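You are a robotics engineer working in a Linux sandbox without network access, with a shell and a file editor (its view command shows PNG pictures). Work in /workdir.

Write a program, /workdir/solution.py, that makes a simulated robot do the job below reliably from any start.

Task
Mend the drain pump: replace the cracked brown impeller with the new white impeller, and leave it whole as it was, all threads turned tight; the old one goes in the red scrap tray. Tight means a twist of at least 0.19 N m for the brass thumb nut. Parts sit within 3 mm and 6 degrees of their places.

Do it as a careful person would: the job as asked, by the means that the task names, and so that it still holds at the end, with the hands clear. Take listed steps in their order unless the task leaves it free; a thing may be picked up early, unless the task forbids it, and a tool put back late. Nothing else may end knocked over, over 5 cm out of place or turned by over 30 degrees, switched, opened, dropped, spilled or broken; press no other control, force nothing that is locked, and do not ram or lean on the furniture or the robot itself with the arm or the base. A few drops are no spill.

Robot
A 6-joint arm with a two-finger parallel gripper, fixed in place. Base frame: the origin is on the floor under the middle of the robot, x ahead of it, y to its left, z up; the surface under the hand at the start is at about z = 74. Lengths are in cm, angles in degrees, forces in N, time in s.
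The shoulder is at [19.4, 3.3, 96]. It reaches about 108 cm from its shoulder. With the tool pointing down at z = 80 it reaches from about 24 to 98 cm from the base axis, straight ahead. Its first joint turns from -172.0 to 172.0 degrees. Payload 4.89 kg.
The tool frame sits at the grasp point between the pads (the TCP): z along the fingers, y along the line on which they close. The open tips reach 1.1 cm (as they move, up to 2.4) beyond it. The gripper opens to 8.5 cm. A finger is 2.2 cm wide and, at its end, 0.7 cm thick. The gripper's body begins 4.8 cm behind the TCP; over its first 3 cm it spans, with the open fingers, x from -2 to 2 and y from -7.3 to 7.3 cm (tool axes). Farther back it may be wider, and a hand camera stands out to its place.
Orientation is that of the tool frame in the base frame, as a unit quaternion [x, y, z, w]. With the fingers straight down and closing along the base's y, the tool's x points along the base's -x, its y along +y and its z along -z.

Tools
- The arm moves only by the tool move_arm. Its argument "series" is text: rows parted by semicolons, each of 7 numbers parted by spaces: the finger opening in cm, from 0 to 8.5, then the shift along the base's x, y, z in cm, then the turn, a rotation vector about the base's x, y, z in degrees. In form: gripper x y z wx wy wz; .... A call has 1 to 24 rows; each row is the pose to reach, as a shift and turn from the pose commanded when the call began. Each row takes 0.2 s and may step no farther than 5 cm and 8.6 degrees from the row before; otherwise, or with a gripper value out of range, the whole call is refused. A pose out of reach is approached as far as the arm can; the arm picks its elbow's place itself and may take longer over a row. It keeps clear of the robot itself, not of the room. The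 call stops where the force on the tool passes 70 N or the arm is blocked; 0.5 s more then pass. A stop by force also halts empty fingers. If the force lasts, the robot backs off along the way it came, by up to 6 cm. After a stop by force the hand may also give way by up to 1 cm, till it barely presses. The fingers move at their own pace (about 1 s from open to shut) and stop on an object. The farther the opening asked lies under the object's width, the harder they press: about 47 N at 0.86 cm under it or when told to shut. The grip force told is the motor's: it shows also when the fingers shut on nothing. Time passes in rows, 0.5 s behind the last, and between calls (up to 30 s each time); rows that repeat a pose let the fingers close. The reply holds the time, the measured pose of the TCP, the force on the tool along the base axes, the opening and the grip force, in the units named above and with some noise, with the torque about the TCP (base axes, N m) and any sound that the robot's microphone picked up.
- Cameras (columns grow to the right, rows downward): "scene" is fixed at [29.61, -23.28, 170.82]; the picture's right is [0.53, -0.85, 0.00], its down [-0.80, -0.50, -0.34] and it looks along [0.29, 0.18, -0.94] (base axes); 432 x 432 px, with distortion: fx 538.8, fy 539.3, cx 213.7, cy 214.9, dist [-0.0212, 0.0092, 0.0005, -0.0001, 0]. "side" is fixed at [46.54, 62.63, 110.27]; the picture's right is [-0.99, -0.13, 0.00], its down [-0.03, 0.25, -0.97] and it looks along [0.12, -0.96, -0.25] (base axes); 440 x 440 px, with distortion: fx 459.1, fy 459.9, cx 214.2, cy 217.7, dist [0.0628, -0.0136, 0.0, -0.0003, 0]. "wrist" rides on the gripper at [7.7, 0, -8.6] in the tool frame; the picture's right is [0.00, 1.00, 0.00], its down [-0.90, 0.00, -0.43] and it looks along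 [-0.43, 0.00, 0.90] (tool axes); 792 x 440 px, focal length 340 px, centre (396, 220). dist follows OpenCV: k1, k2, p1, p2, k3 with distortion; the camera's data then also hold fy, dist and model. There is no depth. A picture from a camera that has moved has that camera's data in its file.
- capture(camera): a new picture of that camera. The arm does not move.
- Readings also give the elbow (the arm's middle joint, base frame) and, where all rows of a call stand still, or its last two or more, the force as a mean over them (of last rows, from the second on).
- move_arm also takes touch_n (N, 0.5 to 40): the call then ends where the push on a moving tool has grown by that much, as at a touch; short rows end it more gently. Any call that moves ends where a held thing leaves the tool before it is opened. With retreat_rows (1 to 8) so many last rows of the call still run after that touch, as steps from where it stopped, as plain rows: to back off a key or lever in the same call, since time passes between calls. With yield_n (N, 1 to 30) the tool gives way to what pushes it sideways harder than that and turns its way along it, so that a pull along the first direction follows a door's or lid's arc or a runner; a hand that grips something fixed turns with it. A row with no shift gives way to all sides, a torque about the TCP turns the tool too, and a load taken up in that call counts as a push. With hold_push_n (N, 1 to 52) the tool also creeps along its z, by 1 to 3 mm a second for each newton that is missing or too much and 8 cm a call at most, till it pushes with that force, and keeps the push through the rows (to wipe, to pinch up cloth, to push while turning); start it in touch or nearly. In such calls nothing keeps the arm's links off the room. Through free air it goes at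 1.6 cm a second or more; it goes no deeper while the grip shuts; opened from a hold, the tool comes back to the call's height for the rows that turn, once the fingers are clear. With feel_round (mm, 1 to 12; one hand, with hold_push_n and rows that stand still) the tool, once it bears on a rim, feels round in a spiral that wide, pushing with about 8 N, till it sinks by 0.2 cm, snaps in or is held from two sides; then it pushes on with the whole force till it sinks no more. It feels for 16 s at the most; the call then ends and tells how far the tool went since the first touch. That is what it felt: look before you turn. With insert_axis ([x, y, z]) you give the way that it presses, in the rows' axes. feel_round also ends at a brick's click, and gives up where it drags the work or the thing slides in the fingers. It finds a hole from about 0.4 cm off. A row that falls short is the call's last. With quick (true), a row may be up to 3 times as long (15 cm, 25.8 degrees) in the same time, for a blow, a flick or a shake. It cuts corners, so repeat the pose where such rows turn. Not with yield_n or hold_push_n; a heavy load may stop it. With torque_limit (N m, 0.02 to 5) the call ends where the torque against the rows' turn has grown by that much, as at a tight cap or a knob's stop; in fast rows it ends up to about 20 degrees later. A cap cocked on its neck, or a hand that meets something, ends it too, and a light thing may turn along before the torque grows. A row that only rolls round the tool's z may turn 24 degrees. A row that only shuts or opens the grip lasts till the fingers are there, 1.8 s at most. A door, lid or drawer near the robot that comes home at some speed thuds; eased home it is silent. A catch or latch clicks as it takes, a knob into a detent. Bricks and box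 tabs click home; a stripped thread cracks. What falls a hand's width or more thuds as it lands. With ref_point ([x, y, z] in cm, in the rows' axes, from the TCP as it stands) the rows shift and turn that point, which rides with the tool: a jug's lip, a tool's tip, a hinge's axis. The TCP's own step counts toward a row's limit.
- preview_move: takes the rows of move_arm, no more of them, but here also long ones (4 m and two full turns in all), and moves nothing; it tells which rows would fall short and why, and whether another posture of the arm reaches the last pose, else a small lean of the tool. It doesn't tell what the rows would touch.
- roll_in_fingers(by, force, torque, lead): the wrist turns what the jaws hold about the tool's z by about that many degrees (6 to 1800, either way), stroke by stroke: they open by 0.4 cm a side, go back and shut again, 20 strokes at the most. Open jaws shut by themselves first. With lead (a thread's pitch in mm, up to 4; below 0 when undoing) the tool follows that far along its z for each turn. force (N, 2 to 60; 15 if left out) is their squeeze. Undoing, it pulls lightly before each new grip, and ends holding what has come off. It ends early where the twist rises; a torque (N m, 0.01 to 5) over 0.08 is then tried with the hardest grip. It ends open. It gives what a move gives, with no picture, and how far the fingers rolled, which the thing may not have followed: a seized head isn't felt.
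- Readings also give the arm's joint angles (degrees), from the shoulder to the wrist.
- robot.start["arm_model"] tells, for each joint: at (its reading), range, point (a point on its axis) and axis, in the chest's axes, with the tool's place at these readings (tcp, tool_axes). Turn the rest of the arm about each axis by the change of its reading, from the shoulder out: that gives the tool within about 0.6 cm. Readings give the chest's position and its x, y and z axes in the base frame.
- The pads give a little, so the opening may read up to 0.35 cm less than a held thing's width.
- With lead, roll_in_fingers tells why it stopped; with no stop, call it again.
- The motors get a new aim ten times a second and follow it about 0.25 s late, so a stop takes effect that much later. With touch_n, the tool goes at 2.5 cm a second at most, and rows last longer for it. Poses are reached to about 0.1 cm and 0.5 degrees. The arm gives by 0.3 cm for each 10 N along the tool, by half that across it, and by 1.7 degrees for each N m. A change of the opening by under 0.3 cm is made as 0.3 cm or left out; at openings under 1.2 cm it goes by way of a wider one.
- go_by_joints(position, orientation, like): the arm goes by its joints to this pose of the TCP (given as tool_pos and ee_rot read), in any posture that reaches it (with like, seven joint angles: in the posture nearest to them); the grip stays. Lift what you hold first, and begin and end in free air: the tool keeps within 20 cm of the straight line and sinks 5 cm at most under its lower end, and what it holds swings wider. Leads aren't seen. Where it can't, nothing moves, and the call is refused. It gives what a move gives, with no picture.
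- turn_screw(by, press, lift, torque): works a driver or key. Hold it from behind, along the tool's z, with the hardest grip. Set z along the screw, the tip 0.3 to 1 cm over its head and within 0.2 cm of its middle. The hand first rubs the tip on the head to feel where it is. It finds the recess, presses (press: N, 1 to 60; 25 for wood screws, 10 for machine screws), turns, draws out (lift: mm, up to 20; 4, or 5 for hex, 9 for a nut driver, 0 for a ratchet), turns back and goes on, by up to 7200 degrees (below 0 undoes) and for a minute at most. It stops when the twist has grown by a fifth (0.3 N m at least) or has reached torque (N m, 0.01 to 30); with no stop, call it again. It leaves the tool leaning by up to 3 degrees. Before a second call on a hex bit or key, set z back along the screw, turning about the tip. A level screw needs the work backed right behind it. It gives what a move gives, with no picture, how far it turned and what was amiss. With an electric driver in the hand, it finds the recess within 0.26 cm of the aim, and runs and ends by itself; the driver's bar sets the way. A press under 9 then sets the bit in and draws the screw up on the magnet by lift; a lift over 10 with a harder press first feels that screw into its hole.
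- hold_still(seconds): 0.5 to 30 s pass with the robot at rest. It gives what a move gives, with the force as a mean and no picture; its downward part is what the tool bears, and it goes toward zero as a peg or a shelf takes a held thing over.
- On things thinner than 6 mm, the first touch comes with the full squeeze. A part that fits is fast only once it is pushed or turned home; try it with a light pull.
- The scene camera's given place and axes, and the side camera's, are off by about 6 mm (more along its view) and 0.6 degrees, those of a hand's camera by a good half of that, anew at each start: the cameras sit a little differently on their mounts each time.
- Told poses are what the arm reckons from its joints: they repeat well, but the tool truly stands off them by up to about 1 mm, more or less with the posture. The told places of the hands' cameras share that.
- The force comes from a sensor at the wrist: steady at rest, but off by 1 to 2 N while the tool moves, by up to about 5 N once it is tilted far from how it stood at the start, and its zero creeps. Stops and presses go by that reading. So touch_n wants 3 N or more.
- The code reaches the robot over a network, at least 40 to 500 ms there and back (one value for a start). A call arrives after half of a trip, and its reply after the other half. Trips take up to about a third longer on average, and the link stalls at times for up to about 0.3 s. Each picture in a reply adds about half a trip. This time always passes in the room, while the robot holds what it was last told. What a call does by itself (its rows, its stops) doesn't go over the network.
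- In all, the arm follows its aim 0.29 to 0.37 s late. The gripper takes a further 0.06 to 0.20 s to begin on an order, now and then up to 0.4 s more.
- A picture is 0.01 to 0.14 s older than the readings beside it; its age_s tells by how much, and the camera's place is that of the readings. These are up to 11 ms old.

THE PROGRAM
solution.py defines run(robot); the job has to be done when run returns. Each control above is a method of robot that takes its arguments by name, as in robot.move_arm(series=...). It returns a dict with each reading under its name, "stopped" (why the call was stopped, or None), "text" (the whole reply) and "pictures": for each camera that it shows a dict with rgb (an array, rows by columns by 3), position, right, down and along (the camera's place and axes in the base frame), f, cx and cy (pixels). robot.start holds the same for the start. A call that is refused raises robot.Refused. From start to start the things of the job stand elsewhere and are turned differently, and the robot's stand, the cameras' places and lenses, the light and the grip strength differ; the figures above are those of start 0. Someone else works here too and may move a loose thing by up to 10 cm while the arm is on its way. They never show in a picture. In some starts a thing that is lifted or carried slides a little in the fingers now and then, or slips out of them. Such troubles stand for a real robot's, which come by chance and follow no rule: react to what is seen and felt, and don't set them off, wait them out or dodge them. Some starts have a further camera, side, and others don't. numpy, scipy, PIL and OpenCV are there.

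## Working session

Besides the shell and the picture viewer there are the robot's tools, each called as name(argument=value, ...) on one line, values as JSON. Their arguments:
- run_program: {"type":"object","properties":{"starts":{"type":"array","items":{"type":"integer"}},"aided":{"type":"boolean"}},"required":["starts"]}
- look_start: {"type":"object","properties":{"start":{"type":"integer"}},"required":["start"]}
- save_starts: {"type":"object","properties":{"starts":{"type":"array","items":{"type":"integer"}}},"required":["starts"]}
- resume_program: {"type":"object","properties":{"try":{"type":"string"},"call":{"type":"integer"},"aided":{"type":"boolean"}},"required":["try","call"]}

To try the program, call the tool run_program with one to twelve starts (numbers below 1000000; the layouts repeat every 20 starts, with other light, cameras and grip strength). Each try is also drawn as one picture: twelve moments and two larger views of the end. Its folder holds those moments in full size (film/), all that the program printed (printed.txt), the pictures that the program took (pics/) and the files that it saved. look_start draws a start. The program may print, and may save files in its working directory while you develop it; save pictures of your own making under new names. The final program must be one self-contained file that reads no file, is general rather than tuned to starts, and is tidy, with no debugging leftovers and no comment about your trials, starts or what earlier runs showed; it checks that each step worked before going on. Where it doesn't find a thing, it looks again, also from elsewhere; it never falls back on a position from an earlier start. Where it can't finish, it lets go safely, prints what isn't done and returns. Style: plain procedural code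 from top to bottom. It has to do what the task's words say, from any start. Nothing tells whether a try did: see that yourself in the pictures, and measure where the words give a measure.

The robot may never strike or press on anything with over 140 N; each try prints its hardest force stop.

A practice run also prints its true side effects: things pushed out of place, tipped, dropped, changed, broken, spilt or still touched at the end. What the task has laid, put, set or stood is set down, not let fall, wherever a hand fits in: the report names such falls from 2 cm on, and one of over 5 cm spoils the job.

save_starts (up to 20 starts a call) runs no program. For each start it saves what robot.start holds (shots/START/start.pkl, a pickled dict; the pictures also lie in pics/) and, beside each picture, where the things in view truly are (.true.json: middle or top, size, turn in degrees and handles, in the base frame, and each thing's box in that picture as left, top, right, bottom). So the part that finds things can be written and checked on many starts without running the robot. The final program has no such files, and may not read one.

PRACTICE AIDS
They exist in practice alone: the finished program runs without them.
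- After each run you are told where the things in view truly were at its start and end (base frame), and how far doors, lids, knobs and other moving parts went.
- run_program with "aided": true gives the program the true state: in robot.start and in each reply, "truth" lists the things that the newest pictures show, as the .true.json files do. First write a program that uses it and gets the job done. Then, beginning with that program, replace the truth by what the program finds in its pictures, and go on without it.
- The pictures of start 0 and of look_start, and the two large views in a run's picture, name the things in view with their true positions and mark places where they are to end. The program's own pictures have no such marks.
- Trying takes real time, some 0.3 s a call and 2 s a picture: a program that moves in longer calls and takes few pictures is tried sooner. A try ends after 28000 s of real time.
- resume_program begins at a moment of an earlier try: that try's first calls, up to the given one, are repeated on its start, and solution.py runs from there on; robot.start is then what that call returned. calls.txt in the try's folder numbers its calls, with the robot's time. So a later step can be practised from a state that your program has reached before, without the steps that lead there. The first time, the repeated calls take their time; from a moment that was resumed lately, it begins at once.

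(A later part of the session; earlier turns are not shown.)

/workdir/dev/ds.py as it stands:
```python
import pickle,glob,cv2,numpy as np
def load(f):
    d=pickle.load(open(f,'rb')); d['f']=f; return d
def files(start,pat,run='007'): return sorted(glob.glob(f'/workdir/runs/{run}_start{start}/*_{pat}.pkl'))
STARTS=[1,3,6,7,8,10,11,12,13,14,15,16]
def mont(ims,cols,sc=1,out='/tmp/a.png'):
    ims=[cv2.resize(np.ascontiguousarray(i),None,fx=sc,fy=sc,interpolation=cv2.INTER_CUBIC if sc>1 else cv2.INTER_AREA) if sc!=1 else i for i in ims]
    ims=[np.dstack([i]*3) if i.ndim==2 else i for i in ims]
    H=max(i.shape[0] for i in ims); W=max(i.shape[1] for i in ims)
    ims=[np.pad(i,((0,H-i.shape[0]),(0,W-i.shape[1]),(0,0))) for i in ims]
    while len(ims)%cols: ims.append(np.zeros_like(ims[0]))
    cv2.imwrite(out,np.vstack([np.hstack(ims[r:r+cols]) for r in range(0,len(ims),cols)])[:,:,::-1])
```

run_program(starts=[20,21,22,23,24,25,26,27,28,29,30,31])

```text
start 20: the program ran to its end; ended at 1098 s after 682 calls; force stops 0; side effects: none; picture: runs/013_start20/film.png
truly, at the start (base frame, cm): new white impeller middle [65.9, -23.8, 77.0], turned -25.0 degrees; blue lint strainer middle [55.5, -25.0, 81.7], turned -90.0 degrees; grey pump housing middle [54.9, -25.0, 83.4], turned -90.0 degrees; brass thumb nut middle [60.6, -25.0, 84.8], turned -90.0 degrees; brass thumb nut middle [53.4, -20.4, 84.8], turned -90.0 degrees; brass thumb nut middle [53.4, -29.6, 84.8], turned -90.0 degrees; scrap top [63.5, 2.0, 74.4], turned -90.0 degrees
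truly, at the end (base frame, cm): new white impeller middle [55.5, -25.0, 79.8], turned -26.0 degrees; blue lint strainer middle [55.4, -25.0, 81.7], turned -15.0 degrees; grey pump housing middle [54.9, -24.9, 83.4], turned -90.0 degrees; brass thumb nut middle [60.6, -25.0, 84.8], turned -21.0 degrees; brass thumb nut middle [53.4, -20.4, 84.8], turned 77.0 degrees; brass thumb nut middle [53.4, -29.6, 84.8], turned 46.0 degrees; cracked brown impeller middle [63.6, 2.0, 77.4], turned -90.0 degrees; scrap top [63.5, 2.0, 74.4], turned -90.0 degrees; wooden impeller stand middle [59.5, -48.7, 75.4], turned -90.0 degrees; leaflet middle [85.0, -12.7, 87.3], turned -103.0 degrees; red scrap tray middle [63.5, 2.0, 75.7], turned -90.0 degrees
The new impeller has moved in the fingers.
The pump is mended.
t 1097.8

start 21: the program ran to its end; ended at 855 s after 427 calls; force stops 0; side effects: none; picture: runs/013_start21/film.png
truly, at the start (base frame, cm): new white impeller middle [78.7, 23.7, 77.0], turned -81.0 degrees; blue lint strainer middle [64.0, 21.6, 81.7], turned -45.0 degrees; grey pump housing middle [63.6, 21.1, 83.4], turned -45.0 degrees; brass thumb nut middle [67.6, 25.2, 84.8], turned -45.0 degrees; brass thumb nut middle [59.2, 23.3, 84.8], turned -45.0 degrees; brass thumb nut middle [65.7, 16.8, 84.8], turned -45.0 degrees; scrap top [50.6, 46.3, 74.4], turned -45.0 degrees; red scrap tray middle [50.6, 46.3, 75.7], turned -45.0 degrees
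truly, at the end (base frame, cm): new white impeller middle [64.0, 21.5, 79.8], turned -81.0 degrees; blue lint strainer middle [52.1, 31.9, 75.7], turned -15.0 degrees; grey pump housing middle [39.9, 26.1, 77.4], turned -46.0 degrees; brass thumb nut middle [66.2, 4.0, 74.8], turned -23.0 degrees; brass thumb nut middle [71.1, -1.0, 74.8], turned -23.0 degrees; brass thumb nut middle [76.0, -6.0, 74.8], turned -22.0 degrees; cracked brown impeller middle [50.5, 46.5, 77.4], turned -43.0 degrees; scrap top [50.6, 46.3, 74.4], turned -45.0 degrees; red scrap tray middle [50.6, 46.3, 75.7], turned -45.0 degrees; leaflet middle [82.5, 46.9, 87.3], turned -48.0 degrees
The strainer has slipped out of the fingers.
The strainer has slipped out of the fingers.
Stopped, as the strainer cannot be stood up. Not done: put the strainer and the housing back; screw the nuts on tight.
t 854.7

start 22: the program ran to its end; ended at 384 s after 190 calls; force stops 0; side effects: none; picture: runs/013_start22/film.png
truly, at the start (base frame, cm): new white impeller middle [88.2, 22.7, 75.8], turned -149.0 degrees; blue lint strainer middle [64.0, 21.6, 81.7], turned -45.0 degrees; grey pump housing middle [63.6, 21.1, 83.4], turned -45.0 degrees; brass thumb nut middle [67.6, 25.2, 84.8], turned -45.0 degrees; brass thumb nut middle [59.2, 23.3, 84.8], turned -45.0 degrees; brass thumb nut middle [65.7, 16.8, 84.8], turned -45.0 degrees; scrap top [50.6, 46.3, 74.4], turned -45.0 degrees
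truly, at the end (base frame, cm): new white impeller middle [52.8, 9.8, 75.8], turned -82.0 degrees; blue lint strainer middle [64.0, 21.6, 81.7], turned -45.0 degrees; grey pump housing middle [63.6, 21.1, 83.4], turned -45.0 degrees; brass thumb nut middle [67.6, 25.2, 84.8], turned -45.0 degrees; brass thumb nut middle [59.2, 23.3, 84.8], turned -45.0 degrees; brass thumb nut middle [65.7, 16.8, 84.8], turned -45.0 degrees; scrap top [50.6, 46.3, 74.4], turned -45.0 degrees
Stopped, as the new impeller cannot be stood up. Not done: find the pump and the new impeller; take the nuts off; take the housing and the strainer off; put the old impeller in the scrap tray; put the new impeller in; put the strainer and the housing back; screw the nuts on tight.
t 383.5

start 23: the program ran to its end; ended at 1172 s after 673 calls; force stops 0; side effects: none; picture: runs/013_start23/film.png
truly, at the start (base frame, cm): new white impeller middle [34.3, 39.0, 77.0], turned -68.0 degrees; grey pump housing middle [30.0, 54.9, 83.4], turned 0.0 degrees; brass thumb nut middle [30.0, 60.6, 84.8], turned 0.0 degrees; brass thumb nut middle [25.4, 53.3, 84.8], turned 0.0 degrees; brass thumb nut middle [34.6, 53.3, 84.8], turned 0.0 degrees; scrap top [3.0, 63.5, 74.4], turned 0.0 degrees
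truly, at the end (base frame, cm): new white impeller middle [30.0, 55.5, 79.8], turned -78.0 degrees; blue lint strainer middle [30.1, 55.5, 81.7], turned 94.0 degrees; grey pump housing middle [30.1, 54.9, 83.4], turned 0.0 degrees; brass thumb nut middle [30.0, 60.6, 84.8], turned 91.0 degrees; brass thumb nut middle [25.4, 53.3, 84.8], turned 163.0 degrees; brass thumb nut middle [34.6, 53.3, 84.8], turned 139.0 degrees; cracked brown impeller middle [2.9, 63.5, 77.4], turned 0.0 degrees; scrap top [3.0, 63.5, 74.4], turned 0.0 degrees; wooden impeller stand middle [53.8, 59.5, 75.4], turned 0.0 degrees; leaflet middle [20.5, 86.8, 87.3], turned 5.0 degrees; red scrap tray middle [3.0, 63.5, 75.7], turned 0.0 degrees
The strainer has slipped out of the fingers.
The pump is mended.
t 1171.6

start 24: the program ran to its end; ended at 1236 s after 673 calls; force stops 0; side effects: none; picture: runs/013_start24/film.png
truly, at the start (base frame, cm): new white impeller middle [97.6, 24.7, 77.0], turned -169.0 degrees; blue lint strainer middle [74.6, 25.1, 81.7], turned -45.0 degrees; grey pump housing middle [74.2, 24.7, 83.4], turned -45.0 degrees; brass thumb nut middle [78.2, 28.7, 84.8], turned -45.0 degrees; brass thumb nut middle [69.8, 26.8, 84.8], turned -45.0 degrees; brass thumb nut middle [76.3, 20.3, 84.8], turned -45.0 degrees; scrap top [61.2, 49.9, 74.4], turned -45.0 degrees
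truly, at the end (base frame, cm): new white impeller middle [74.6, 25.0, 79.8], turned -169.0 degrees; blue lint strainer middle [74.6, 25.1, 81.7], turned 31.0 degrees; grey pump housing middle [74.2, 24.7, 83.4], turned -45.0 degrees; brass thumb nut middle [78.2, 28.7, 84.8], turned 59.0 degrees; brass thumb nut middle [69.8, 26.8, 84.8], turned 97.0 degrees; brass thumb nut middle [76.3, 20.3, 84.8], turned -151.0 degrees; cracked brown impeller middle [61.2, 49.8, 77.4], turned -44.0 degrees; scrap top [61.2, 49.9, 74.4], turned -45.0 degrees; wooden impeller stand middle [94.2, 11.1, 75.4], turned -45.0 degrees; leaflet middle [87.4, 55.5, 87.3], turned -49.0 degrees; red scrap tray middle [61.2, 49.9, 75.7], turned -45.0 degrees
The nut has slipped out of the fingers.
The pump is mended.
t 1235.8

start 25: the program ran to its end; ended at 921 s after 588 calls; force stops 0; side effects: none; picture: runs/013_start25/film.png
truly, at the start (base frame, cm): new white impeller middle [66.9, -29.3, 77.0], turned 148.0 degrees; blue lint strainer middle [55.5, -20.0, 81.7], turned -90.0 degrees; grey pump housing middle [54.9, -20.0, 83.4], turned -90.0 degrees; brass thumb nut middle [60.6, -20.0, 84.8], turned -90.0 degrees; brass thumb nut middle [53.4, -15.4, 84.8], turned -90.0 degrees; brass thumb nut middle [53.4, -24.6, 84.8], turned -90.0 degrees; cracked brown impeller middle [55.5, -20.0, 79.8], turned -90.0 degrees; scrap top [63.5, 7.0, 74.4], turned -90.0 degrees; red scrap tray middle [63.5, 7.0, 75.7], turned -90.0 degrees
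truly, at the end (base frame, cm): new white impeller middle [55.5, -20.0, 79.8], turned 178.0 degrees; blue lint strainer middle [55.4, -19.9, 81.7], turned -9.0 degrees; grey pump housing middle [54.9, -20.0, 83.4], turned -90.0 degrees; brass thumb nut middle [60.6, -20.0, 84.8], turned -1.0 degrees; brass thumb nut middle [53.4, -15.4, 84.8], turned 77.0 degrees; brass thumb nut middle [53.4, -24.6, 84.8], turned 59.0 degrees; cracked brown impeller middle [63.5, 7.1, 77.4], turned -90.0 degrees; scrap top [63.5, 7.0, 74.4], turned -90.0 degrees; wooden impeller stand middle [59.5, -43.7, 75.4], turned -90.0 degrees; leaflet middle [91.3, -17.5, 87.3], turned -88.0 degrees; red scrap tray middle [63.5, 7.0, 75.7], turned -90.0 degrees
The pump is mended.
t 921.0

start 26: the program ran to its end; ended at 914 s after 567 calls; force stops 0; side effects: none; picture: runs/013_start26/film.png
truly, at the start (base frame, cm): new white impeller middle [73.2, 9.0, 77.0], turned -10.0 degrees; blue lint strainer middle [64.0, 21.6, 81.7], turned -45.0 degrees; grey pump housing middle [63.6, 21.1, 83.4], turned -45.0 degrees; brass thumb nut middle [67.6, 25.2, 84.8], turned -45.0 degrees; brass thumb nut middle [59.2, 23.3, 84.8], turned -45.0 degrees; brass thumb nut middle [65.7, 16.8, 84.8], turned -45.0 degrees; cracked brown impeller middle [64.0, 21.6, 79.8], turned -45.0 degrees; scrap top [50.6, 46.3, 74.4], turned -45.0 degrees; red scrap tray middle [50.6, 46.3, 75.7], turned -45.0 degrees
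truly, at the end (base frame, cm): new white impeller middle [64.0, 21.5, 79.8], turned -10.0 degrees; blue lint strainer middle [63.9, 21.6, 81.7], turned 9.0 degrees; grey pump housing middle [63.6, 21.2, 83.4], turned -45.0 degrees; brass thumb nut middle [67.6, 25.2, 84.8], turned 55.0 degrees; brass thumb nut middle [59.2, 23.3, 84.8], turned 108.0 degrees; brass thumb nut middle [65.7, 16.8, 84.8], turned 100.0 degrees; cracked brown impeller middle [50.6, 46.5, 77.4], turned -45.0 degrees; scrap top [50.6, 46.3, 74.4], turned -45.0 degrees; wooden impeller stand middle [83.6, 7.6, 75.4], turned -45.0 degrees; leaflet middle [89.8, 38.5, 87.3], turned -35.0 degrees; red scrap tray middle [50.6, 46.3, 75.7], turned -45.0 degrees
The nut has slipped out of the fingers.
The pump is mended.
t 913.7

start 27: the program ran to its end; ended at 918 s after 608 calls; force stops 0; side effects: none; picture: runs/013_start27/film.png
truly, at the start (base frame, cm): new white impeller middle [75.2, 38.1, 77.0], turned -99.0 degrees; blue lint strainer middle [60.5, 32.2, 81.7], turned -45.0 degrees; grey pump housing middle [60.1, 31.8, 83.4], turned -45.0 degrees; brass thumb nut middle [64.1, 35.8, 84.8], turned -45.0 degrees; brass thumb nut middle [55.7, 33.9, 84.8], turned -45.0 degrees; brass thumb nut middle [62.2, 27.4, 84.8], turned -45.0 degrees; cracked brown impeller middle [60.5, 32.2, 79.8], turned -45.0 degrees; scrap top [47.0, 56.9, 74.4], turned -45.0 degrees; red scrap tray middle [47.0, 56.9, 75.7], turned -45.0 degrees
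truly, at the end (base frame, cm): new white impeller middle [60.4, 32.2, 79.8], turned -99.0 degrees; blue lint strainer middle [60.4, 32.1, 81.7], turned 30.0 degrees; grey pump housing middle [60.1, 31.8, 83.4], turned -45.0 degrees; brass thumb nut middle [64.1, 35.8, 84.8], turned 69.0 degrees; brass thumb nut middle [55.7, 33.9, 84.8], turned 99.0 degrees; brass thumb nut middle [62.2, 27.4, 84.8], turned 108.0 degrees; cracked brown impeller middle [47.0, 57.0, 77.4], turned -45.0 degrees; scrap top [47.0, 56.9, 74.4], turned -45.0 degrees; wooden impeller stand middle [80.1, 18.2, 75.4], turned -45.0 degrees; leaflet middle [83.0, 59.8, 87.3], turned -47.0 degrees; red scrap tray middle [47.0, 56.9, 75.7], turned -45.0 degrees
The pump is mended.
t 918.2

start 28: the program ran to its end; ended at 1135 s after 691 calls; force stops 0; side effects: none; picture: runs/013_start28/film.png
truly, at the start (base frame, cm): new white impeller middle [69.7, 17.3, 77.0], turned 143.0 degrees; blue lint strainer middle [60.5, 25.1, 81.7], turned -45.0 degrees; grey pump housing middle [60.1, 24.7, 83.4], turned -45.0 degrees; brass thumb nut middle [64.1, 28.7, 84.8], turned -45.0 degrees; brass thumb nut middle [55.7, 26.8, 84.8], turned -45.0 degrees; brass thumb nut middle [62.2, 20.3, 84.8], turned -45.0 degrees; scrap top [47.0, 49.9, 74.4], turned -45.0 degrees; red scrap tray middle [47.0, 49.9, 75.7], turned -45.0 degrees
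truly, at the end (base frame, cm): new white impeller middle [60.4, 25.1, 79.8], turned 68.0 degrees; blue lint strainer middle [60.4, 25.2, 81.7], turned 30.0 degrees; grey pump housing middle [60.0, 24.7, 83.4], turned -45.0 degrees; brass thumb nut middle [64.1, 28.7, 84.8], turned 57.0 degrees; brass thumb nut middle [55.7, 26.8, 84.8], turned 112.0 degrees; brass thumb nut middle [62.2, 20.3, 84.8], turned 104.0 degrees; cracked brown impeller middle [47.0, 49.8, 77.4], turned -45.0 degrees; scrap top [47.0, 49.9, 74.4], turned -45.0 degrees; wooden impeller stand middle [80.1, 11.1, 75.4], turned -45.0 degrees; leaflet middle [86.5, 39.2, 87.3], turned -41.0 degrees; red scrap tray middle [47.0, 49.9, 75.7], turned -45.0 degrees
The new impeller has moved in the fingers.
The pump is mended.
t 1134.6

start 29: the program ran to its end; ended at 747 s after 364 calls; force stops 0; side effects: none; picture: runs/013_start29/film.png
truly, at the start (base frame, cm): new white impeller middle [65.8, 3.5, 77.0], turned -28.0 degrees; blue lint strainer middle [67.5, 18.0, 81.7], turned -45.0 degrees; grey pump housing middle [67.1, 17.6, 83.4], turned -45.0 degrees; brass thumb nut middle [71.1, 21.6, 84.8], turned -45.0 degrees; brass thumb nut middle [62.7, 19.8, 84.8], turned -45.0 degrees; brass thumb nut middle [69.3, 13.2, 84.8], turned -45.0 degrees; cracked brown impeller middle [67.5, 18.0, 79.8], turned -45.0 degrees; scrap top [54.1, 42.8, 74.4], turned -45.0 degrees; red scrap tray middle [54.1, 42.8, 75.7], turned -45.0 degrees
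truly, at the end (base frame, cm): new white impeller middle [67.5, 18.0, 79.8], turned -29.0 degrees; blue lint strainer middle [56.2, -0.4, 75.7], turned 30.0 degrees; grey pump housing middle [43.8, 22.6, 77.4], turned -45.0 degrees; brass thumb nut middle [71.7, -1.9, 74.8], turned -23.0 degrees; brass thumb nut middle [77.4, -6.1, 74.8], turned -23.0 degrees; brass thumb nut middle [81.7, -11.7, 74.8], turned -22.0 degrees; cracked brown impeller middle [54.1, 42.8, 77.4], turned -45.0 degrees; scrap top [54.1, 42.8, 74.4], turned -45.0 degrees; wooden impeller stand middle [87.2, 4.1, 75.4], turned -45.0 degrees
Stopped, as the strainer cannot be put down. Not done: put the strainer and the housing back; screw the nuts on tight.
t 746.9

start 30: the program ran to its end; ended at 1067 s after 653 calls; force stops 0; side effects: none; picture: runs/013_start30/film.png
truly, at the start (base frame, cm): new white impeller middle [88.8, 28.9, 77.0], turned 73.0 degrees; blue lint strainer middle [60.5, 32.2, 81.7], turned -45.0 degrees; grey pump housing middle [60.1, 31.8, 83.4], turned -45.0 degrees; brass thumb nut middle [64.1, 35.8, 84.8], turned -45.0 degrees; brass thumb nut middle [55.7, 33.9, 84.8], turned -45.0 degrees; brass thumb nut middle [62.2, 27.4, 84.8], turned -45.0 degrees; scrap top [47.0, 56.9, 74.4], turned -45.0 degrees; red scrap tray middle [47.0, 56.9, 75.7], turned -45.0 degrees
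truly, at the end (base frame, cm): new white impeller middle [60.4, 32.2, 79.8], turned 103.0 degrees; blue lint strainer middle [60.5, 32.1, 81.7], turned 9.0 degrees; grey pump housing middle [60.0, 31.8, 83.4], turned -45.0 degrees; brass thumb nut middle [64.1, 35.8, 84.8], turned 49.0 degrees; brass thumb nut middle [55.7, 33.9, 84.8], turned 112.0 degrees; brass thumb nut middle [62.2, 27.4, 84.8], turned 110.0 degrees; cracked brown impeller middle [46.9, 57.0, 77.4], turned -45.0 degrees; scrap top [47.0, 56.9, 74.4], turned -45.0 degrees; wooden impeller stand middle [80.1, 18.2, 75.4], turned -45.0 degrees; leaflet middle [76.9, 59.6, 87.3], turned -33.0 degrees; red scrap tray middle [47.0, 56.9, 75.7], turned -45.0 degrees
The nut has slipped out of the fingers.
The nut has slipped out of the fingers.
The nut has moved in the fingers.
The pump is mended.
t 1066.5

start 31: the program ran to its end; ended at 1352 s after 716 calls; force stops 0; side effects: none; picture: runs/013_start31/film.png
truly, at the start (base frame, cm): new white impeller middle [85.3, 30.7, 77.0], turned -88.0 degrees; blue lint strainer middle [67.5, 32.2, 81.7], turned -45.0 degrees; grey pump housing middle [67.1, 31.8, 83.4], turned -45.0 degrees; brass thumb nut middle [71.1, 35.8, 84.8], turned -45.0 degrees; brass thumb nut middle [62.7, 33.9, 84.8], turned -45.0 degrees; brass thumb nut middle [69.3, 27.4, 84.8], turned -45.0 degrees; scrap top [54.1, 56.9, 74.4], turned -45.0 degrees
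truly, at the end (base frame, cm): new white impeller middle [67.5, 32.1, 79.8], turned -55.0 degrees; blue lint strainer middle [67.6, 32.1, 81.7], turned 10.0 degrees; grey pump housing middle [67.2, 31.8, 83.4], turned -45.0 degrees; brass thumb nut middle [71.1, 35.8, 84.8], turned 54.0 degrees; brass thumb nut middle [62.7, 33.9, 84.8], turned -152.0 degrees; brass thumb nut middle [69.3, 27.4, 84.8], turned 93.0 degrees; cracked brown impeller middle [54.2, 57.1, 77.4], turned -45.0 degrees; scrap top [54.1, 56.9, 74.4], turned -45.0 degrees; wooden impeller stand middle [87.2, 18.2, 75.4], turned -45.0 degrees; leaflet middle [82.7, 57.7, 87.3], turned -51.0 degrees; red scrap tray middle [54.1, 56.9, 75.7], turned -45.0 degrees
The new impeller has slipped out of the fingers.
The nut has moved in the fingers.
The nut has moved in the fingers.
The nut has moved in the fingers.
The nut has slipped out of the fingers.
The pump is mended.
t 1351.5
```

```bash
cd /workdir/runs; cat > ../dev/lg.sh <<'E'
#!/bin/sh
# lg.sh run from to  : compact log
awk -v a=$2 -v b=$3 '$1+0>=a && $1+0<=b' /workdir/runs/$1/log.txt | grep -v " undo \| stud " | sed 's/  */ /g; s/\[ /[/g; s/ \]/]/g; s/, /,/g' | cut -c1-${4:-175}
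E
chmod +x ../dev/lg.sh; ../dev/lg.sh 013_start21 495 700; echo; ../dev/lg.sh 013_start29 500 640
```

```text
 495.2 <carry r=True | [50.63,46.55,83.09] F[0.3,0.1,0.6] g1.21/34.7 j-11
 495.2 <over_tray r=True | [50.63,46.55,83.09] F[0.3,0.1,0.6] g1.21/34.7 j-11
 501.6 <set_down r=True pose=P([50.57 46.52 74.41] t0 y-45.0) | [50.58,46.55,84.93] F[0.4,0.0,0.2] g2.94/0.1 j-11
 501.6 <scrap r=None pose=P([50.57 46.52 74.41] t0 y-45.0) | [50.58,46.55,84.93] F[0.4,0.0,0.2] g2.94/0.1 j-11
 501.6 >install a=(new impeller,P([63.94 21.62 76.81] t0 y-45.0),80.91) | [50.58,46.55,84.93] F[0.4,0.0,0.2] g2.94/0.1 j-11
 506.2 <study r=True pose=P([78.7 23.75 74.01] t0 y0.0) | [78.78,23.73,91.45] F[0.0,0.2,0.6] g2.94/0.0 j-37
 525.1 <take r=True pose=P([78.72 23.76 74.01] t0 y0.0) | [78.72,23.73,81.55] F[0.5,0.0,0.3] g1.15/34.9 j-37
 532.5 <carry r=True | [64.08,21.65,90.98] F[0.5,0.0,0.8] g1.15/35.2 j-37
 539.9 offer share=0.92 slide=0.25 tilt=0.00 off=[-0.09 0.03 -7.53] | [63.92,21.54,91.0] F[0.3,0.2,-0.3] g1.15/35.3 j-37
 550.0 offer share=0.97 slide=0.92 tilt=0.61 off=[-0.01 0.11 -7.57] | [64.06,21.61,88.4] F[0.1,0.0,0.1] g1.15/34.9 j-37
 554.3 offer share=0.95 slide=0.87 tilt=0.00 off=[-0.06 0.07 -7.54] | [63.98,21.5,88.45] F[0.1,0.3,0.1] g1.15/35.2 j-37
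 562.2 <offer r=True pose=P([78.72 23.76 74.01] t0 y0.0) | [63.98,21.51,88.48] F[0.3,0.1,-0.1] g1.15/35.0 j-37
 567.9 sink short=-0.04 shift=[0. 0. 0.] | [64.01,21.55,84.34] F[0.5,0.1,1.2] g1.15/34.8 j-37 STOP
 571.2 seated share=0.68 off=[0. -0.05 0.] | [63.99,21.53,89.34] F[0.2,-0.3,0.0] g2.94/0.1 j-37
 571.2 <install r=None pose=P([63.94 21.62 76.81] t0 y-45.0) | [63.99,21.53,89.34] F[0.2,-0.3,0.0] g2.94/0.1 j-37
 571.2 >install a=(strainer,P([63.94 21.62 80.01] t0 y-45.0),81.01) | [63.99,21.53,89.34] F[0.2,-0.3,0.0] g2.94/0.1 j-37
 576.1 <study r=True pose=P([53.34 32.23 74.01] t0 y-45.0) | [53.32,32.28,91.52] F[0.3,0.0,0.6] g6.76/0.0 j51
 589.3 <take r=True pose=P([53.34 32.21 74.01] t0 y-45.0) | [53.33,32.22,77.9] F[0.4,0.6,0.7] g5.08/3.3 j51
 593.0 <offer r=False pose=P([53.34 32.21 74.01] t0 y-45.0) | [53.31,32.21,78.42] F[0.4,0.2,-0.2] g5.08/2.8 j51
 597.2 HEARD thud | [53.37,32.22,91.5] F[0.3,0.2,0.4] g6.88/0.0 j51
 597.2 lowfit share=0.00 d=[0. 0. 0.] n=47 | [53.37,32.22,91.5] F[0.3,0.2,0.4] g6.88/0.0 j51
 597.2 <study r=False pose=P([53.34 32.21 74.01] t0 y-45.0) | [53.37,32.22,91.5] F[0.3,0.2,0.4] g6.88/0.0 j51
 597.2 >search a=(strainer) | [53.37,32.22,91.5] F[0.3,0.2,0.4] g6.88/0.0 j51
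 603.6 <sightings r=(P([47.92 22.14 74.01] t0 y0.0)) | [53.35,32.22,104.95] F[0.3,0.2,0.2] g8.53/0.0 j-13
 606.4 <search r=None pose=P([47.95 22.2 74.01] t0 y0.0) | [47.92,22.12,105.0] F[0.3,0.5,0.5] g8.53/0.1 j-57
 609.9 <study r=True pose=P([47.92 22.15 77.41] t180 y180.0) | [48.0,22.19,91.53] F[0.4,0.2,0.9] g6.85/0.0 j11
 609.9 >stand_up a=(strainer) | [48.0,22.19,91.53] F[0.4,0.2,0.9] g6.85/0.0 j11
 636.8 <stand_up r=None pose=P([53.34 32.23 74.01] t0 y0.0) | [52.83,37.13,80.55] F[2.7,-0.3,0.2] g7.47/0.1 j-37
 643.5 lowfit share=0.19 d=[-0.01 -0.12 0.] n=52 | [53.34,32.28,91.5] F[0.0,0.2,0.5] g6.88/0.0 j51
 643.5 lowfit share=0.30 d=[0.16 -0.22 0.] n=52 | [53.34,32.28,91.5] F[0.0,0.2,0.5] g6.88/0.0 j51
 643.5 <study r=True pose=P([53.48 35.12 76.58] t90 y-76.8) | [53.34,32.28,91.5] F[0.0,0.2,0.5] g6.88/0.0 j51
 643.5 >stand_up a=(strainer) | [53.34,32.28,91.5] F[0.0,0.2,0.5] g6.88/0.0 j51
 648.5 lowfit share=0.26 d=[0.02 -0.04 0.] n=53 | [53.72,31.99,82.26] F[0.2,0.3,1.4] g7.47/0.1 j99
 658.5 <stand_up r=None pose=P([53.48 35.12 76.58] t90 y-76.8) | [53.81,32.1,82.41] F[0.2,0.3,1.1] g7.53/0.0 j99
 664.7 lowfit share=0.28 d=[0.16 -0.09 0.] n=54 | [53.63,33.39,91.47] F[0.5,-0.1,0.6] g8.53/0.0 j-14
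 664.7 <study r=True pose=P([54.11 31.89 76.58] t90 y108.4) | [53.63,33.39,91.47] F[0.5,-0.1,0.6] g8.53/0.0 j-14
 664.7 >stand_up a=(strainer) | [53.63,33.39,91.47] F[0.5,-0.1,0.6] g8.53/0.0 j-14
 670.2 lowfit share=0.30 d=[0.08 0.02 0.] n=55 | [53.52,37.45,80.94] F[2.1,0.4,0.0] g7.53/0.0 j-49
 691.4 <stand_up r=None pose=P([53.34 32.23 74.01] t0 y0.0) | [50.61,31.15,81.78] F[0.6,-1.8,-0.1] g7.53/0.1 j0
 696.0 lowfit share=0.23 d=[-0.01 -0.12 0.] n=56 | [53.36,32.2,91.5] F[-0.2,-0.2,0.4] g6.79/0.1 j51
 696.0 <study r=True pose=P([52.25 32.01 77.41] t180 y180.0) | [53.36,32.2,91.5] F[-0.2,-0.2,0.4] g6.79/0.1 j51
 696.0 >stand_up a=(strainer) | [53.36,32.2,91.5] F[-0.2,-0.2,0.4] g6.79/0.1 j51

 503.4 <study r=True pose=P([65.76 3.55 73.99] t0 y0.0) | [65.77,3.47,91.48] F[-0.8,0.0,-0.2] g3.03/0.0 j-54
 522.5 <take r=True pose=P([65.8 3.56 73.99] t0 y0.0) | [65.8,3.63,81.57] F[-0.9,0.0,-0.3] g1.2/45.5 j-55
 529.8 <carry r=True | [67.46,18.03,90.98] F[-0.3,-0.4,-0.4] g1.2/46.3 j-41
 537.3 offer share=0.90 slide=0.48 tilt=0.83 off=[-0.03 -0.08 -7.53] | [67.46,17.95,90.91] F[-0.1,0.3,-0.4] g1.2/45.9 j-41
 541.2 offer share=0.90 slide=0.60 tilt=0.91 off=[-0.05 -0.11 -7.54] | [67.57,18.08,88.39] F[-0.8,0.3,-0.5] g1.2/45.6 j-41
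 541.2 offer share=0.92 slide=0.66 tilt=0.91 off=[-0.05 -0.11 -7.54] | [67.57,18.08,88.39] F[-0.8,0.3,-0.5] g1.2/45.6 j-41
 541.2 <offer r=True pose=P([65.8 3.56 73.99] t0 y0.0) | [67.57,18.08,88.39] F[-0.8,0.3,-0.5] g1.2/45.6 j-41
 548.1 sink short=0.09 shift=[0. 0. 0.] | [67.57,18.13,84.38] F[-0.8,-0.3,0.5] g1.2/46.0 j-41 STOP
 551.6 seated share=0.67 off=[0.03 -0.03 0.] | [67.57,18.12,89.37] F[-0.8,-0.3,-0.2] g2.97/0.1 j-41
 551.6 <install r=None pose=P([67.5 18. 76.79] t0 y-45.0) | [67.57,18.12,89.37] F[-0.8,-0.3,-0.2] g2.97/0.1 j-41
 551.6 >install a=(strainer,P([67.5 18. 79.99] t0 y-45.0),80.99) | [67.57,18.12,89.37] F[-0.8,-0.3,-0.2] g2.97/0.1 j-41
 556.5 <study r=True pose=P([56.92 28.55 73.99] t0 y-45.4) | [56.93,28.6,91.56] F[-0.6,-0.6,0.6] g6.87/0.1 j46
 565.8 lowfit share=0.57 d=[-0. 0.01 0.] n=46 | [56.97,28.55,77.92] F[-0.6,-0.8,0.0] g6.87/0.1 j46
 571.2 <take r=False pose=P([56.96 28.57 73.99] t0 y-45.4) | [56.93,28.55,80.88] F[0.3,-0.6,-0.5] g6.81/0.0 j46
 574.5 <study r=True pose=P([56.93 28.56 73.99] t0 y-45.4) | [56.97,28.56,91.42] F[-0.6,-0.2,-0.2] g6.81/0.0 j46
 586.2 <take r=True pose=P([56.95 28.56 73.99] t0 y-45.4) | [56.94,28.53,77.91] F[-0.8,-0.3,0.9] g5.07/4.1 j46
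 594.4 <carry r=True | [67.49,17.97,87.48] F[-0.9,-0.3,0.1] g5.07/3.8 j-41
 595.7 offer share=0.87 slide=0.20 tilt=1.04 off=[0.08 0.06 -3.92] | [67.48,17.98,87.39] F[-0.9,0.0,0.1] g5.07/3.5 j-41
 603.4 offer share=0.83 slide=0.16 tilt=1.12 off=[0.08 0.08 -3.91] | [67.43,17.9,84.89] F[-0.5,-0.1,-0.6] g5.07/3.3 j-41
 603.4 offer share=0.86 slide=0.23 tilt=1.13 off=[0.08 0.09 -3.91] | [67.43,17.9,84.89] F[-0.5,-0.1,-0.6] g5.07/3.3 j-41
 603.4 <offer r=True pose=P([56.95 28.56 73.99] t0 y-45.4) | [67.43,17.9,84.89] F[-0.5,-0.1,-0.6] g5.07/3.3 j-41
 606.7 sink short=0.35 shift=[0. 0. 0.] | [67.49,17.93,84.24] F[0.3,0.4,0.0] g5.07/3.4 j-41 STOP
 608.7 sink short=-0.29 shift=[0. 0. 0.] | [67.48,17.92,83.6] F[-0.6,1.6,3.5] g5.07/3.5 j-41
 608.7 >park a=(strainer) | [67.48,17.92,83.6] F[-0.6,1.6,3.5] g5.07/3.5 j-41
 616.7 <carry r=True | [56.88,28.58,79.11] F[-0.5,-0.3,0.7] g5.07/3.2 j-29
 620.2 <set_down r=False pose=P([56.95 28.56 73.99] t0 y-45.4) | [56.92,28.61,76.93] F[-1.0,0.5,3.3] g5.07/3.4 j-29
 628.4 <carry r=True | [62.5,32.77,79.12] F[-1.0,0.2,0.0] g5.07/3.4 j-27
 631.8 <set_down r=False pose=P([56.95 28.56 73.99] t0 y-45.4) | [62.54,32.8,76.94] F[-0.4,0.1,2.0] g5.07/3.8 j-27
 638.1 <carry r=True | [44.92,34.92,79.1] F[-0.2,-0.1,0.3] g5.07/3.5 j-18
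```

```bash
cd /workdir/runs && ../dev/lg.sh 013_start22 58 250 | grep -v lowfit; echo; ../dev/lg.sh 013_start21 700 860 | grep -v "lowfit\|>stand"
```

```text
 59.0 map table=74.04 mount=[-0.17 -0.16 -0.73 0.42 -0.31 -0.14] pump=P([64.02 21.57 80.04] t0 y-45.1) | [40.69,20.91,105.02] F[0.4,-1.0,-0.3] g8.48/0.1 j-19
 59.0 <find_pump r=None | [40.69,20.91,105.02] F[0.4,-1.0,-0.3] g8.48/0.1 j-19
 59.0 >search a=(new impeller) | [40.69,20.91,105.02] F[0.4,-1.0,-0.3] g8.48/0.1 j-19
 62.3 <sightings r=(P([85.5 22.67 74.9] t72 y0.0)) | [61.13,7.37,105.07] F[0.2,-0.1,0.2] g8.48/0.1 j-14
 65.9 <search r=None pose=P([85.43 22.69 74.9] t72 y-1.9) | [80.24,20.46,104.98] F[0.0,-0.6,-0.1] g8.48/0.1 j-50
 68.8 <study r=True pose=P([85.43 22.76 74.9] t72 y-1.9) | [88.34,22.55,91.57] F[-0.4,-0.5,0.5] g8.48/0.0 j-9
 68.8 >stand_up a=(new impeller) | [88.34,22.55,91.57] F[-0.4,-0.5,0.5] g8.48/0.0 j-9
 96.5 <stand_up r=None pose=P([51.98 9.57 74.04] t0 y0.0) | [49.25,8.15,82.47] F[-1.3,-0.9,-2.1] g6.21/0.0 j-41
 100.7 <study r=True pose=P([49.01 7.98 74.9] t72 y26.2) | [52.05,9.55,91.57] F[-0.4,-1.0,0.1] g3.01/0.0 j-50
 100.7 >stand_up a=(new impeller) | [52.05,9.55,91.57] F[-0.4,-1.0,0.1] g3.01/0.0 j-50
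 128.0 <stand_up r=None pose=P([51.98 9.57 74.04] t0 y0.0) | [49.25,8.28,82.96] F[-0.8,-0.9,-1.8] g6.21/0.1 j-40
 132.2 <study r=True pose=P([50.8 8.91 74.9] t72 y22.5) | [51.97,9.55,91.57] F[-0.4,-0.3,0.2] g3.01/0.0 j-50
 132.2 >stand_up a=(new impeller) | [51.97,9.55,91.57] F[-0.4,-0.3,0.2] g3.01/0.0 j-50
 159.4 <stand_up r=None pose=P([51.98 9.57 74.04] t0 y0.0) | [49.28,8.26,82.87] F[-1.6,-0.9,-2.4] g6.21/0.0 j-40
 163.6 <study r=True pose=P([50.43 8.66 74.9] t72 y26.2) | [51.96,9.59,91.53] F[0.1,-0.5,0.0] g3.01/0.1 j-50
 163.6 >stand_up a=(new impeller) | [51.96,9.59,91.53] F[0.1,-0.5,0.0] g3.01/0.1 j-50
 190.8 <stand_up r=None pose=P([51.98 9.57 74.04] t0 y0.0) | [49.19,8.27,82.8] F[-1.6,-1.0,-2.2] g6.21/0.1 j-40
 194.9 <study r=True pose=P([50.25 9.02 74.9] t72 y28.1) | [51.99,9.54,91.51] F[-0.5,-0.6,0.4] g3.01/0.1 j-50
 194.9 >stand_up a=(new impeller) | [51.99,9.54,91.51] F[-0.5,-0.6,0.4] g3.01/0.1 j-50
 221.6 <stand_up r=None pose=P([51.98 9.57 74.04] t0 y0.0) | [49.2,8.28,82.9] F[-1.5,-0.9,-2.2] g6.24/0.3 j-40
 225.9 <study r=True pose=P([50.32 8.77 74.9] t72 y20.6) | [51.96,9.55,91.45] F[-0.5,-0.9,0.3] g3.04/0.1 j-50
 225.9 >stand_up a=(new impeller) | [51.96,9.55,91.45] F[-0.5,-0.9,0.3] g3.04/0.1 j-50

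 719.5 <stand_up r=None pose=P([52.25 32.01 77.41] t180 y180.0) | [53.26,32.93,78.99] F[2.5,-0.3,-0.1] g5.12/2.7 j-40
 725.0 HEARD thud | [52.24,32.04,91.47] F[0.7,0.1,0.6] g8.53/0.1 j-14
 725.0 <study r=True pose=P([57.07 35.1 77.41] t180 y180.0) | [52.24,32.04,91.47] F[0.7,0.1,0.6] g8.53/0.1 j-14
 740.8 <stand_up r=None pose=P([57.07 35.1 77.41] t180 y180.0) | [55.11,36.15,81.27] F[0.8,-1.2,-0.7] g7.53/0.0 j59
 745.8 <study r=True pose=P([57.08 35.14 77.41] t180 y180.0) | [57.12,35.12,91.48] F[0.0,0.3,0.5] g8.53/0.0 j-12
 761.8 <stand_up r=None pose=P([57.08 35.14 77.41] t180 y180.0) | [55.16,36.29,81.21] F[0.7,-1.5,-0.8] g7.53/0.1 j59
 766.7 <study r=True pose=P([57.14 35.17 77.41] t180 y180.0) | [57.07,35.12,91.46] F[0.0,0.1,0.5] g8.53/0.1 j-13
 794.0 <stand_up r=None pose=P([53.34 32.23 74.01] t0 y0.0) | [52.79,37.18,80.52] F[2.2,-0.9,0.4] g7.47/0.0 j-36
 800.6 <study r=True pose=P([53.2 35.27 76.58] t90 y-76.1) | [53.36,32.28,91.49] F[0.4,-0.1,0.2] g6.79/0.0 j51
 816.2 <stand_up r=None pose=P([53.2 35.27 76.58] t90 y-76.1) | [53.55,32.12,82.31] F[-0.2,0.1,0.5] g7.47/0.0 j98
 822.1 <study r=True pose=P([54.01 32.05 76.58] t90 y108.4) | [53.42,33.62,91.51] F[0.0,-0.4,0.4] g8.53/0.0 j-13
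 849.5 <stand_up r=None pose=P([53.34 32.23 74.01] t0 y0.0) | [50.62,31.2,81.73] F[-0.2,-2.3,-0.1] g7.44/0.1 j0
```

View /workdir/runs/013_start22/film.png

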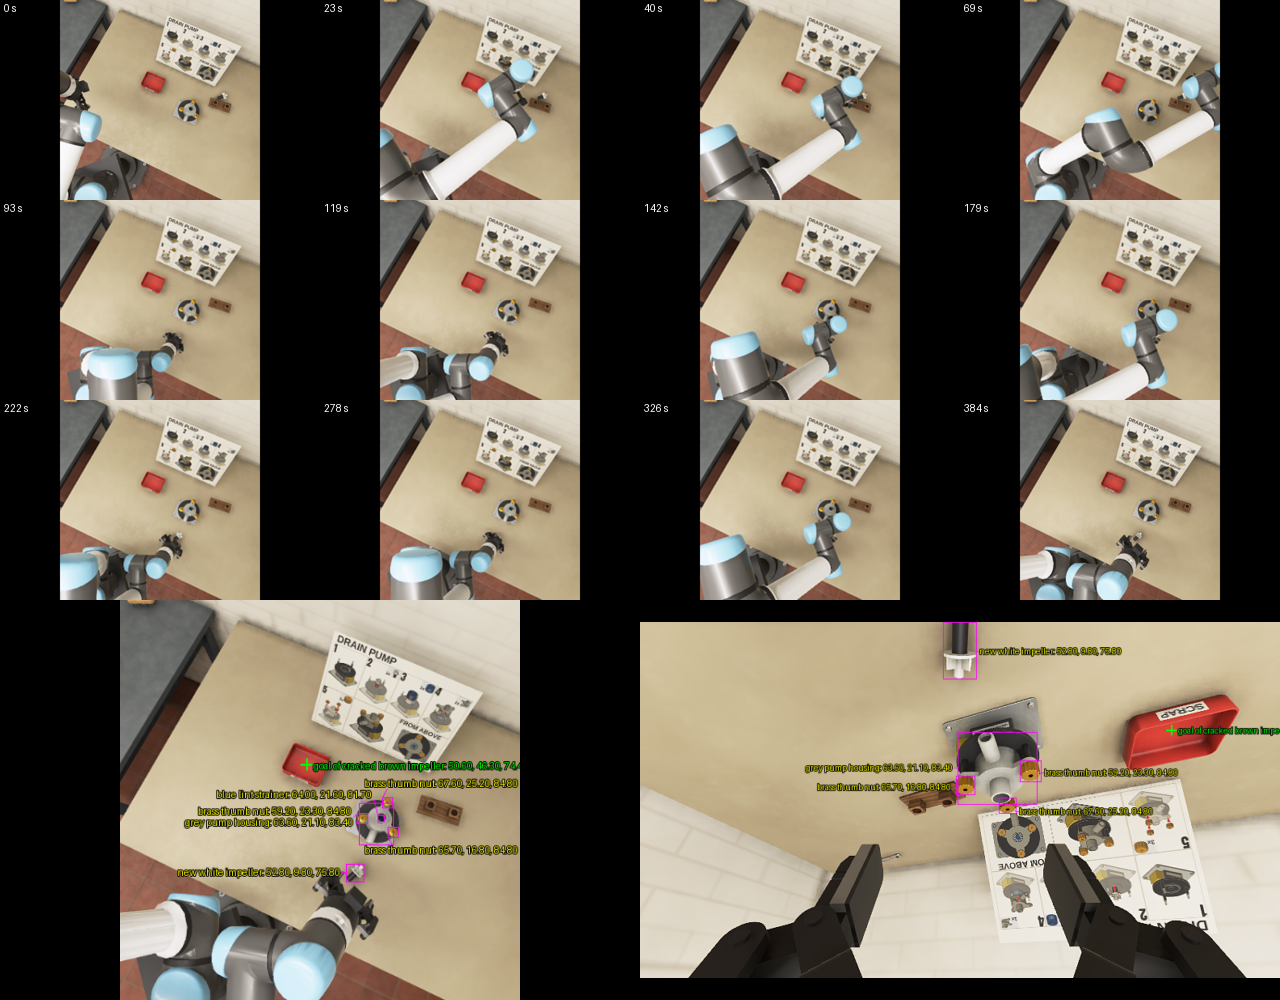

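```bash
cd /workdir/runs && grep -h "<take r=True" 013_start*/log.txt | grep -o "g5\.[0-9]*/[0-9.]*" | tr '\n' ' '; echo; cd ../dev; python - <<'E'
from ds import *
print([ (load(f)['r']['finger_gap'],load(f)['r']['gripper_force']) for s in STARTS for f in files(s,'grip_strai')])
E
cd ../runs; grep -c "EARLY" 013_start*/log.txt | tr '\n' ' '; grep -h "EARLY\|STOPPED" 013_start*/log.txt | cut -c1-200 | head -8; grep -h HEARD 013_start*/log.txt | awk '{print $3,$4,$5}' | sort | uniq -c; for s in 20 23 24 25 26 27 28 30 31; do echo -n "$s: "; grep "sink\|>install\|>screw_on" 013_start$s/log.txt | sed 's/.*>install a=(\(....\).*/|\1/; s/.*>screw_on.*/|nut/; s/.*short=\([-0-9.]*\).*/\1/' | tr '\n' ' '; echo; done
```

```text
g5.24/16.5 g5.08/4.0 g5.24/19.7 g5.08/3.3 g5.24/18.2 g5.07/3.4 g5.24/17.0 g5.24/16.8 g5.08/3.9 g5.24/18.7 g5.21/18.1 g5.24/18.0 g5.24/18.9 g5.24/16.9 g5.08/4.2 g5.25/19.8 g5.07/3.7 g5.25/17.0 g5.07/4.1 g5.24/19.6 g5.24/20.5 g5.24/17.4 g5.24/17.2 
[(5.24, 18.2), (5.24, 18.2), (5.24, 20.2), (5.24, 20.5), (5.24, 19.4), (5.24, 19.6), (5.25, 17.4), (5.25, 17.6), (5.24, 16.4), (5.24, 17.0), (5.25, 18.9), (5.25, 18.7), (5.24, 17.0), (5.24, 17.0), (5.24, 20.3), (5.24, 20.9), (5.24, 20.1), (5.24, 20.3), (5.25, 20.9), (5.25, 20.3), (5.24, 19.7), (5.24, 20.4), (5.24, 16.9), (5.24, 17.1)]
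013_start20/log.txt:3 013_start21/log.txt:0 013_start22/log.txt:0 013_start23/log.txt:3 013_start24/log.txt:3 013_start25/log.txt:3 013_start26/log.txt:3 013_start27/log.txt:3 013_start28/log.txt:3 013_start29/log.txt:0 013_start30/log.txt:3 013_start31/log.txt:5  698.1   EARLY stopped in row 5: the force on the tool changed by as much as was asked; the commanded pose now lies on the row's line, as far along as the tool got f=4 | [60.57, -25.04, 87.25] F[-0.4,
 815.6   EARLY stopped in row 4: the force on the tool changed by as much as was asked; the commanded pose now lies on the row's line, as far along as the tool got f=4 | [53.29, -20.39, 87.3] F[0.0, -
 948.9   EARLY stopped in row 5: the force on the tool changed by as much as was asked; the commanded pose now lies on the row's line, as far along as the tool got f=4 | [53.31, -29.64, 87.29] F[-0.2,
 735.1   EARLY stopped in row 5: the force on the tool changed by as much as was asked; the commanded pose now lies on the row's line, as far along as the tool got f=4 | [29.98, 60.56, 87.13] F[-0.4, 
 879.2   EARLY stopped in row 4: the force on the tool changed by as much as was asked; the commanded pose now lies on the row's line, as far along as the tool got f=4 | [25.35, 53.29, 87.14] F[0.0, -
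1019.8   EARLY stopped in row 4: the force on the tool changed by as much as was asked; the commanded pose now lies on the row's line, as far along as the tool got f=4 | [34.6, 53.3, 87.21] F[-0.4, 0.
 770.8   EARLY stopped in row 6: the force on the tool changed by as much as was asked; the commanded pose now lies on the row's line, as far along as the tool got f=4 | [78.11, 28.77, 87.21] F[0.4, 0
 910.4   EARLY stopped in row 5: the force on the tool changed by as much as was asked; the commanded pose now lies on the row's line, as far along as the tool got f=4 | [69.79, 26.9, 87.17] F[0.1, 0.
      1 thud | [52.24,
      1 thud | [53.37,
      1 thud | [74.63,
      1 thud | [77.75,
20: |new  0.01 |stra -0.06 |hous 0.01 |nut 0.03 |nut 0.01 |nut -0.05 
23: |new  -0.02 |stra -0.01 -0.09 |hous -0.01 |nut 0.05 |nut 0.07 |nut 0.05 
24: |new  -0.01 |stra -0.09 |hous -0.01 |nut 0.04 |nut 0.02 |nut -0.06 
25: |new  0.08 |stra 0.03 |hous -0.04 |nut -0.06 |nut 0.02 |nut -0.01 
26: |new  0.02 |stra -0.03 |hous -0.03 |nut 0.02 |nut 0.01 |nut -0.08 
27: |new  0.00 |stra -0.05 |hous 0.01 |nut 0.02 |nut 0.06 |nut 0.04 
28: |new  -0.05 |stra -0.10 |hous 0.03 |nut -0.06 |nut 0.08 |nut 0.01 
30: |new  -0.03 |stra 0.00 |hous 0.06 |nut 0.03 |nut -0.02 |nut -0.05 
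31: |new  -0.01 |stra -0.12 |hous -0.01 |nut -0.03 |nut -0.04 |nut -0.04 
```

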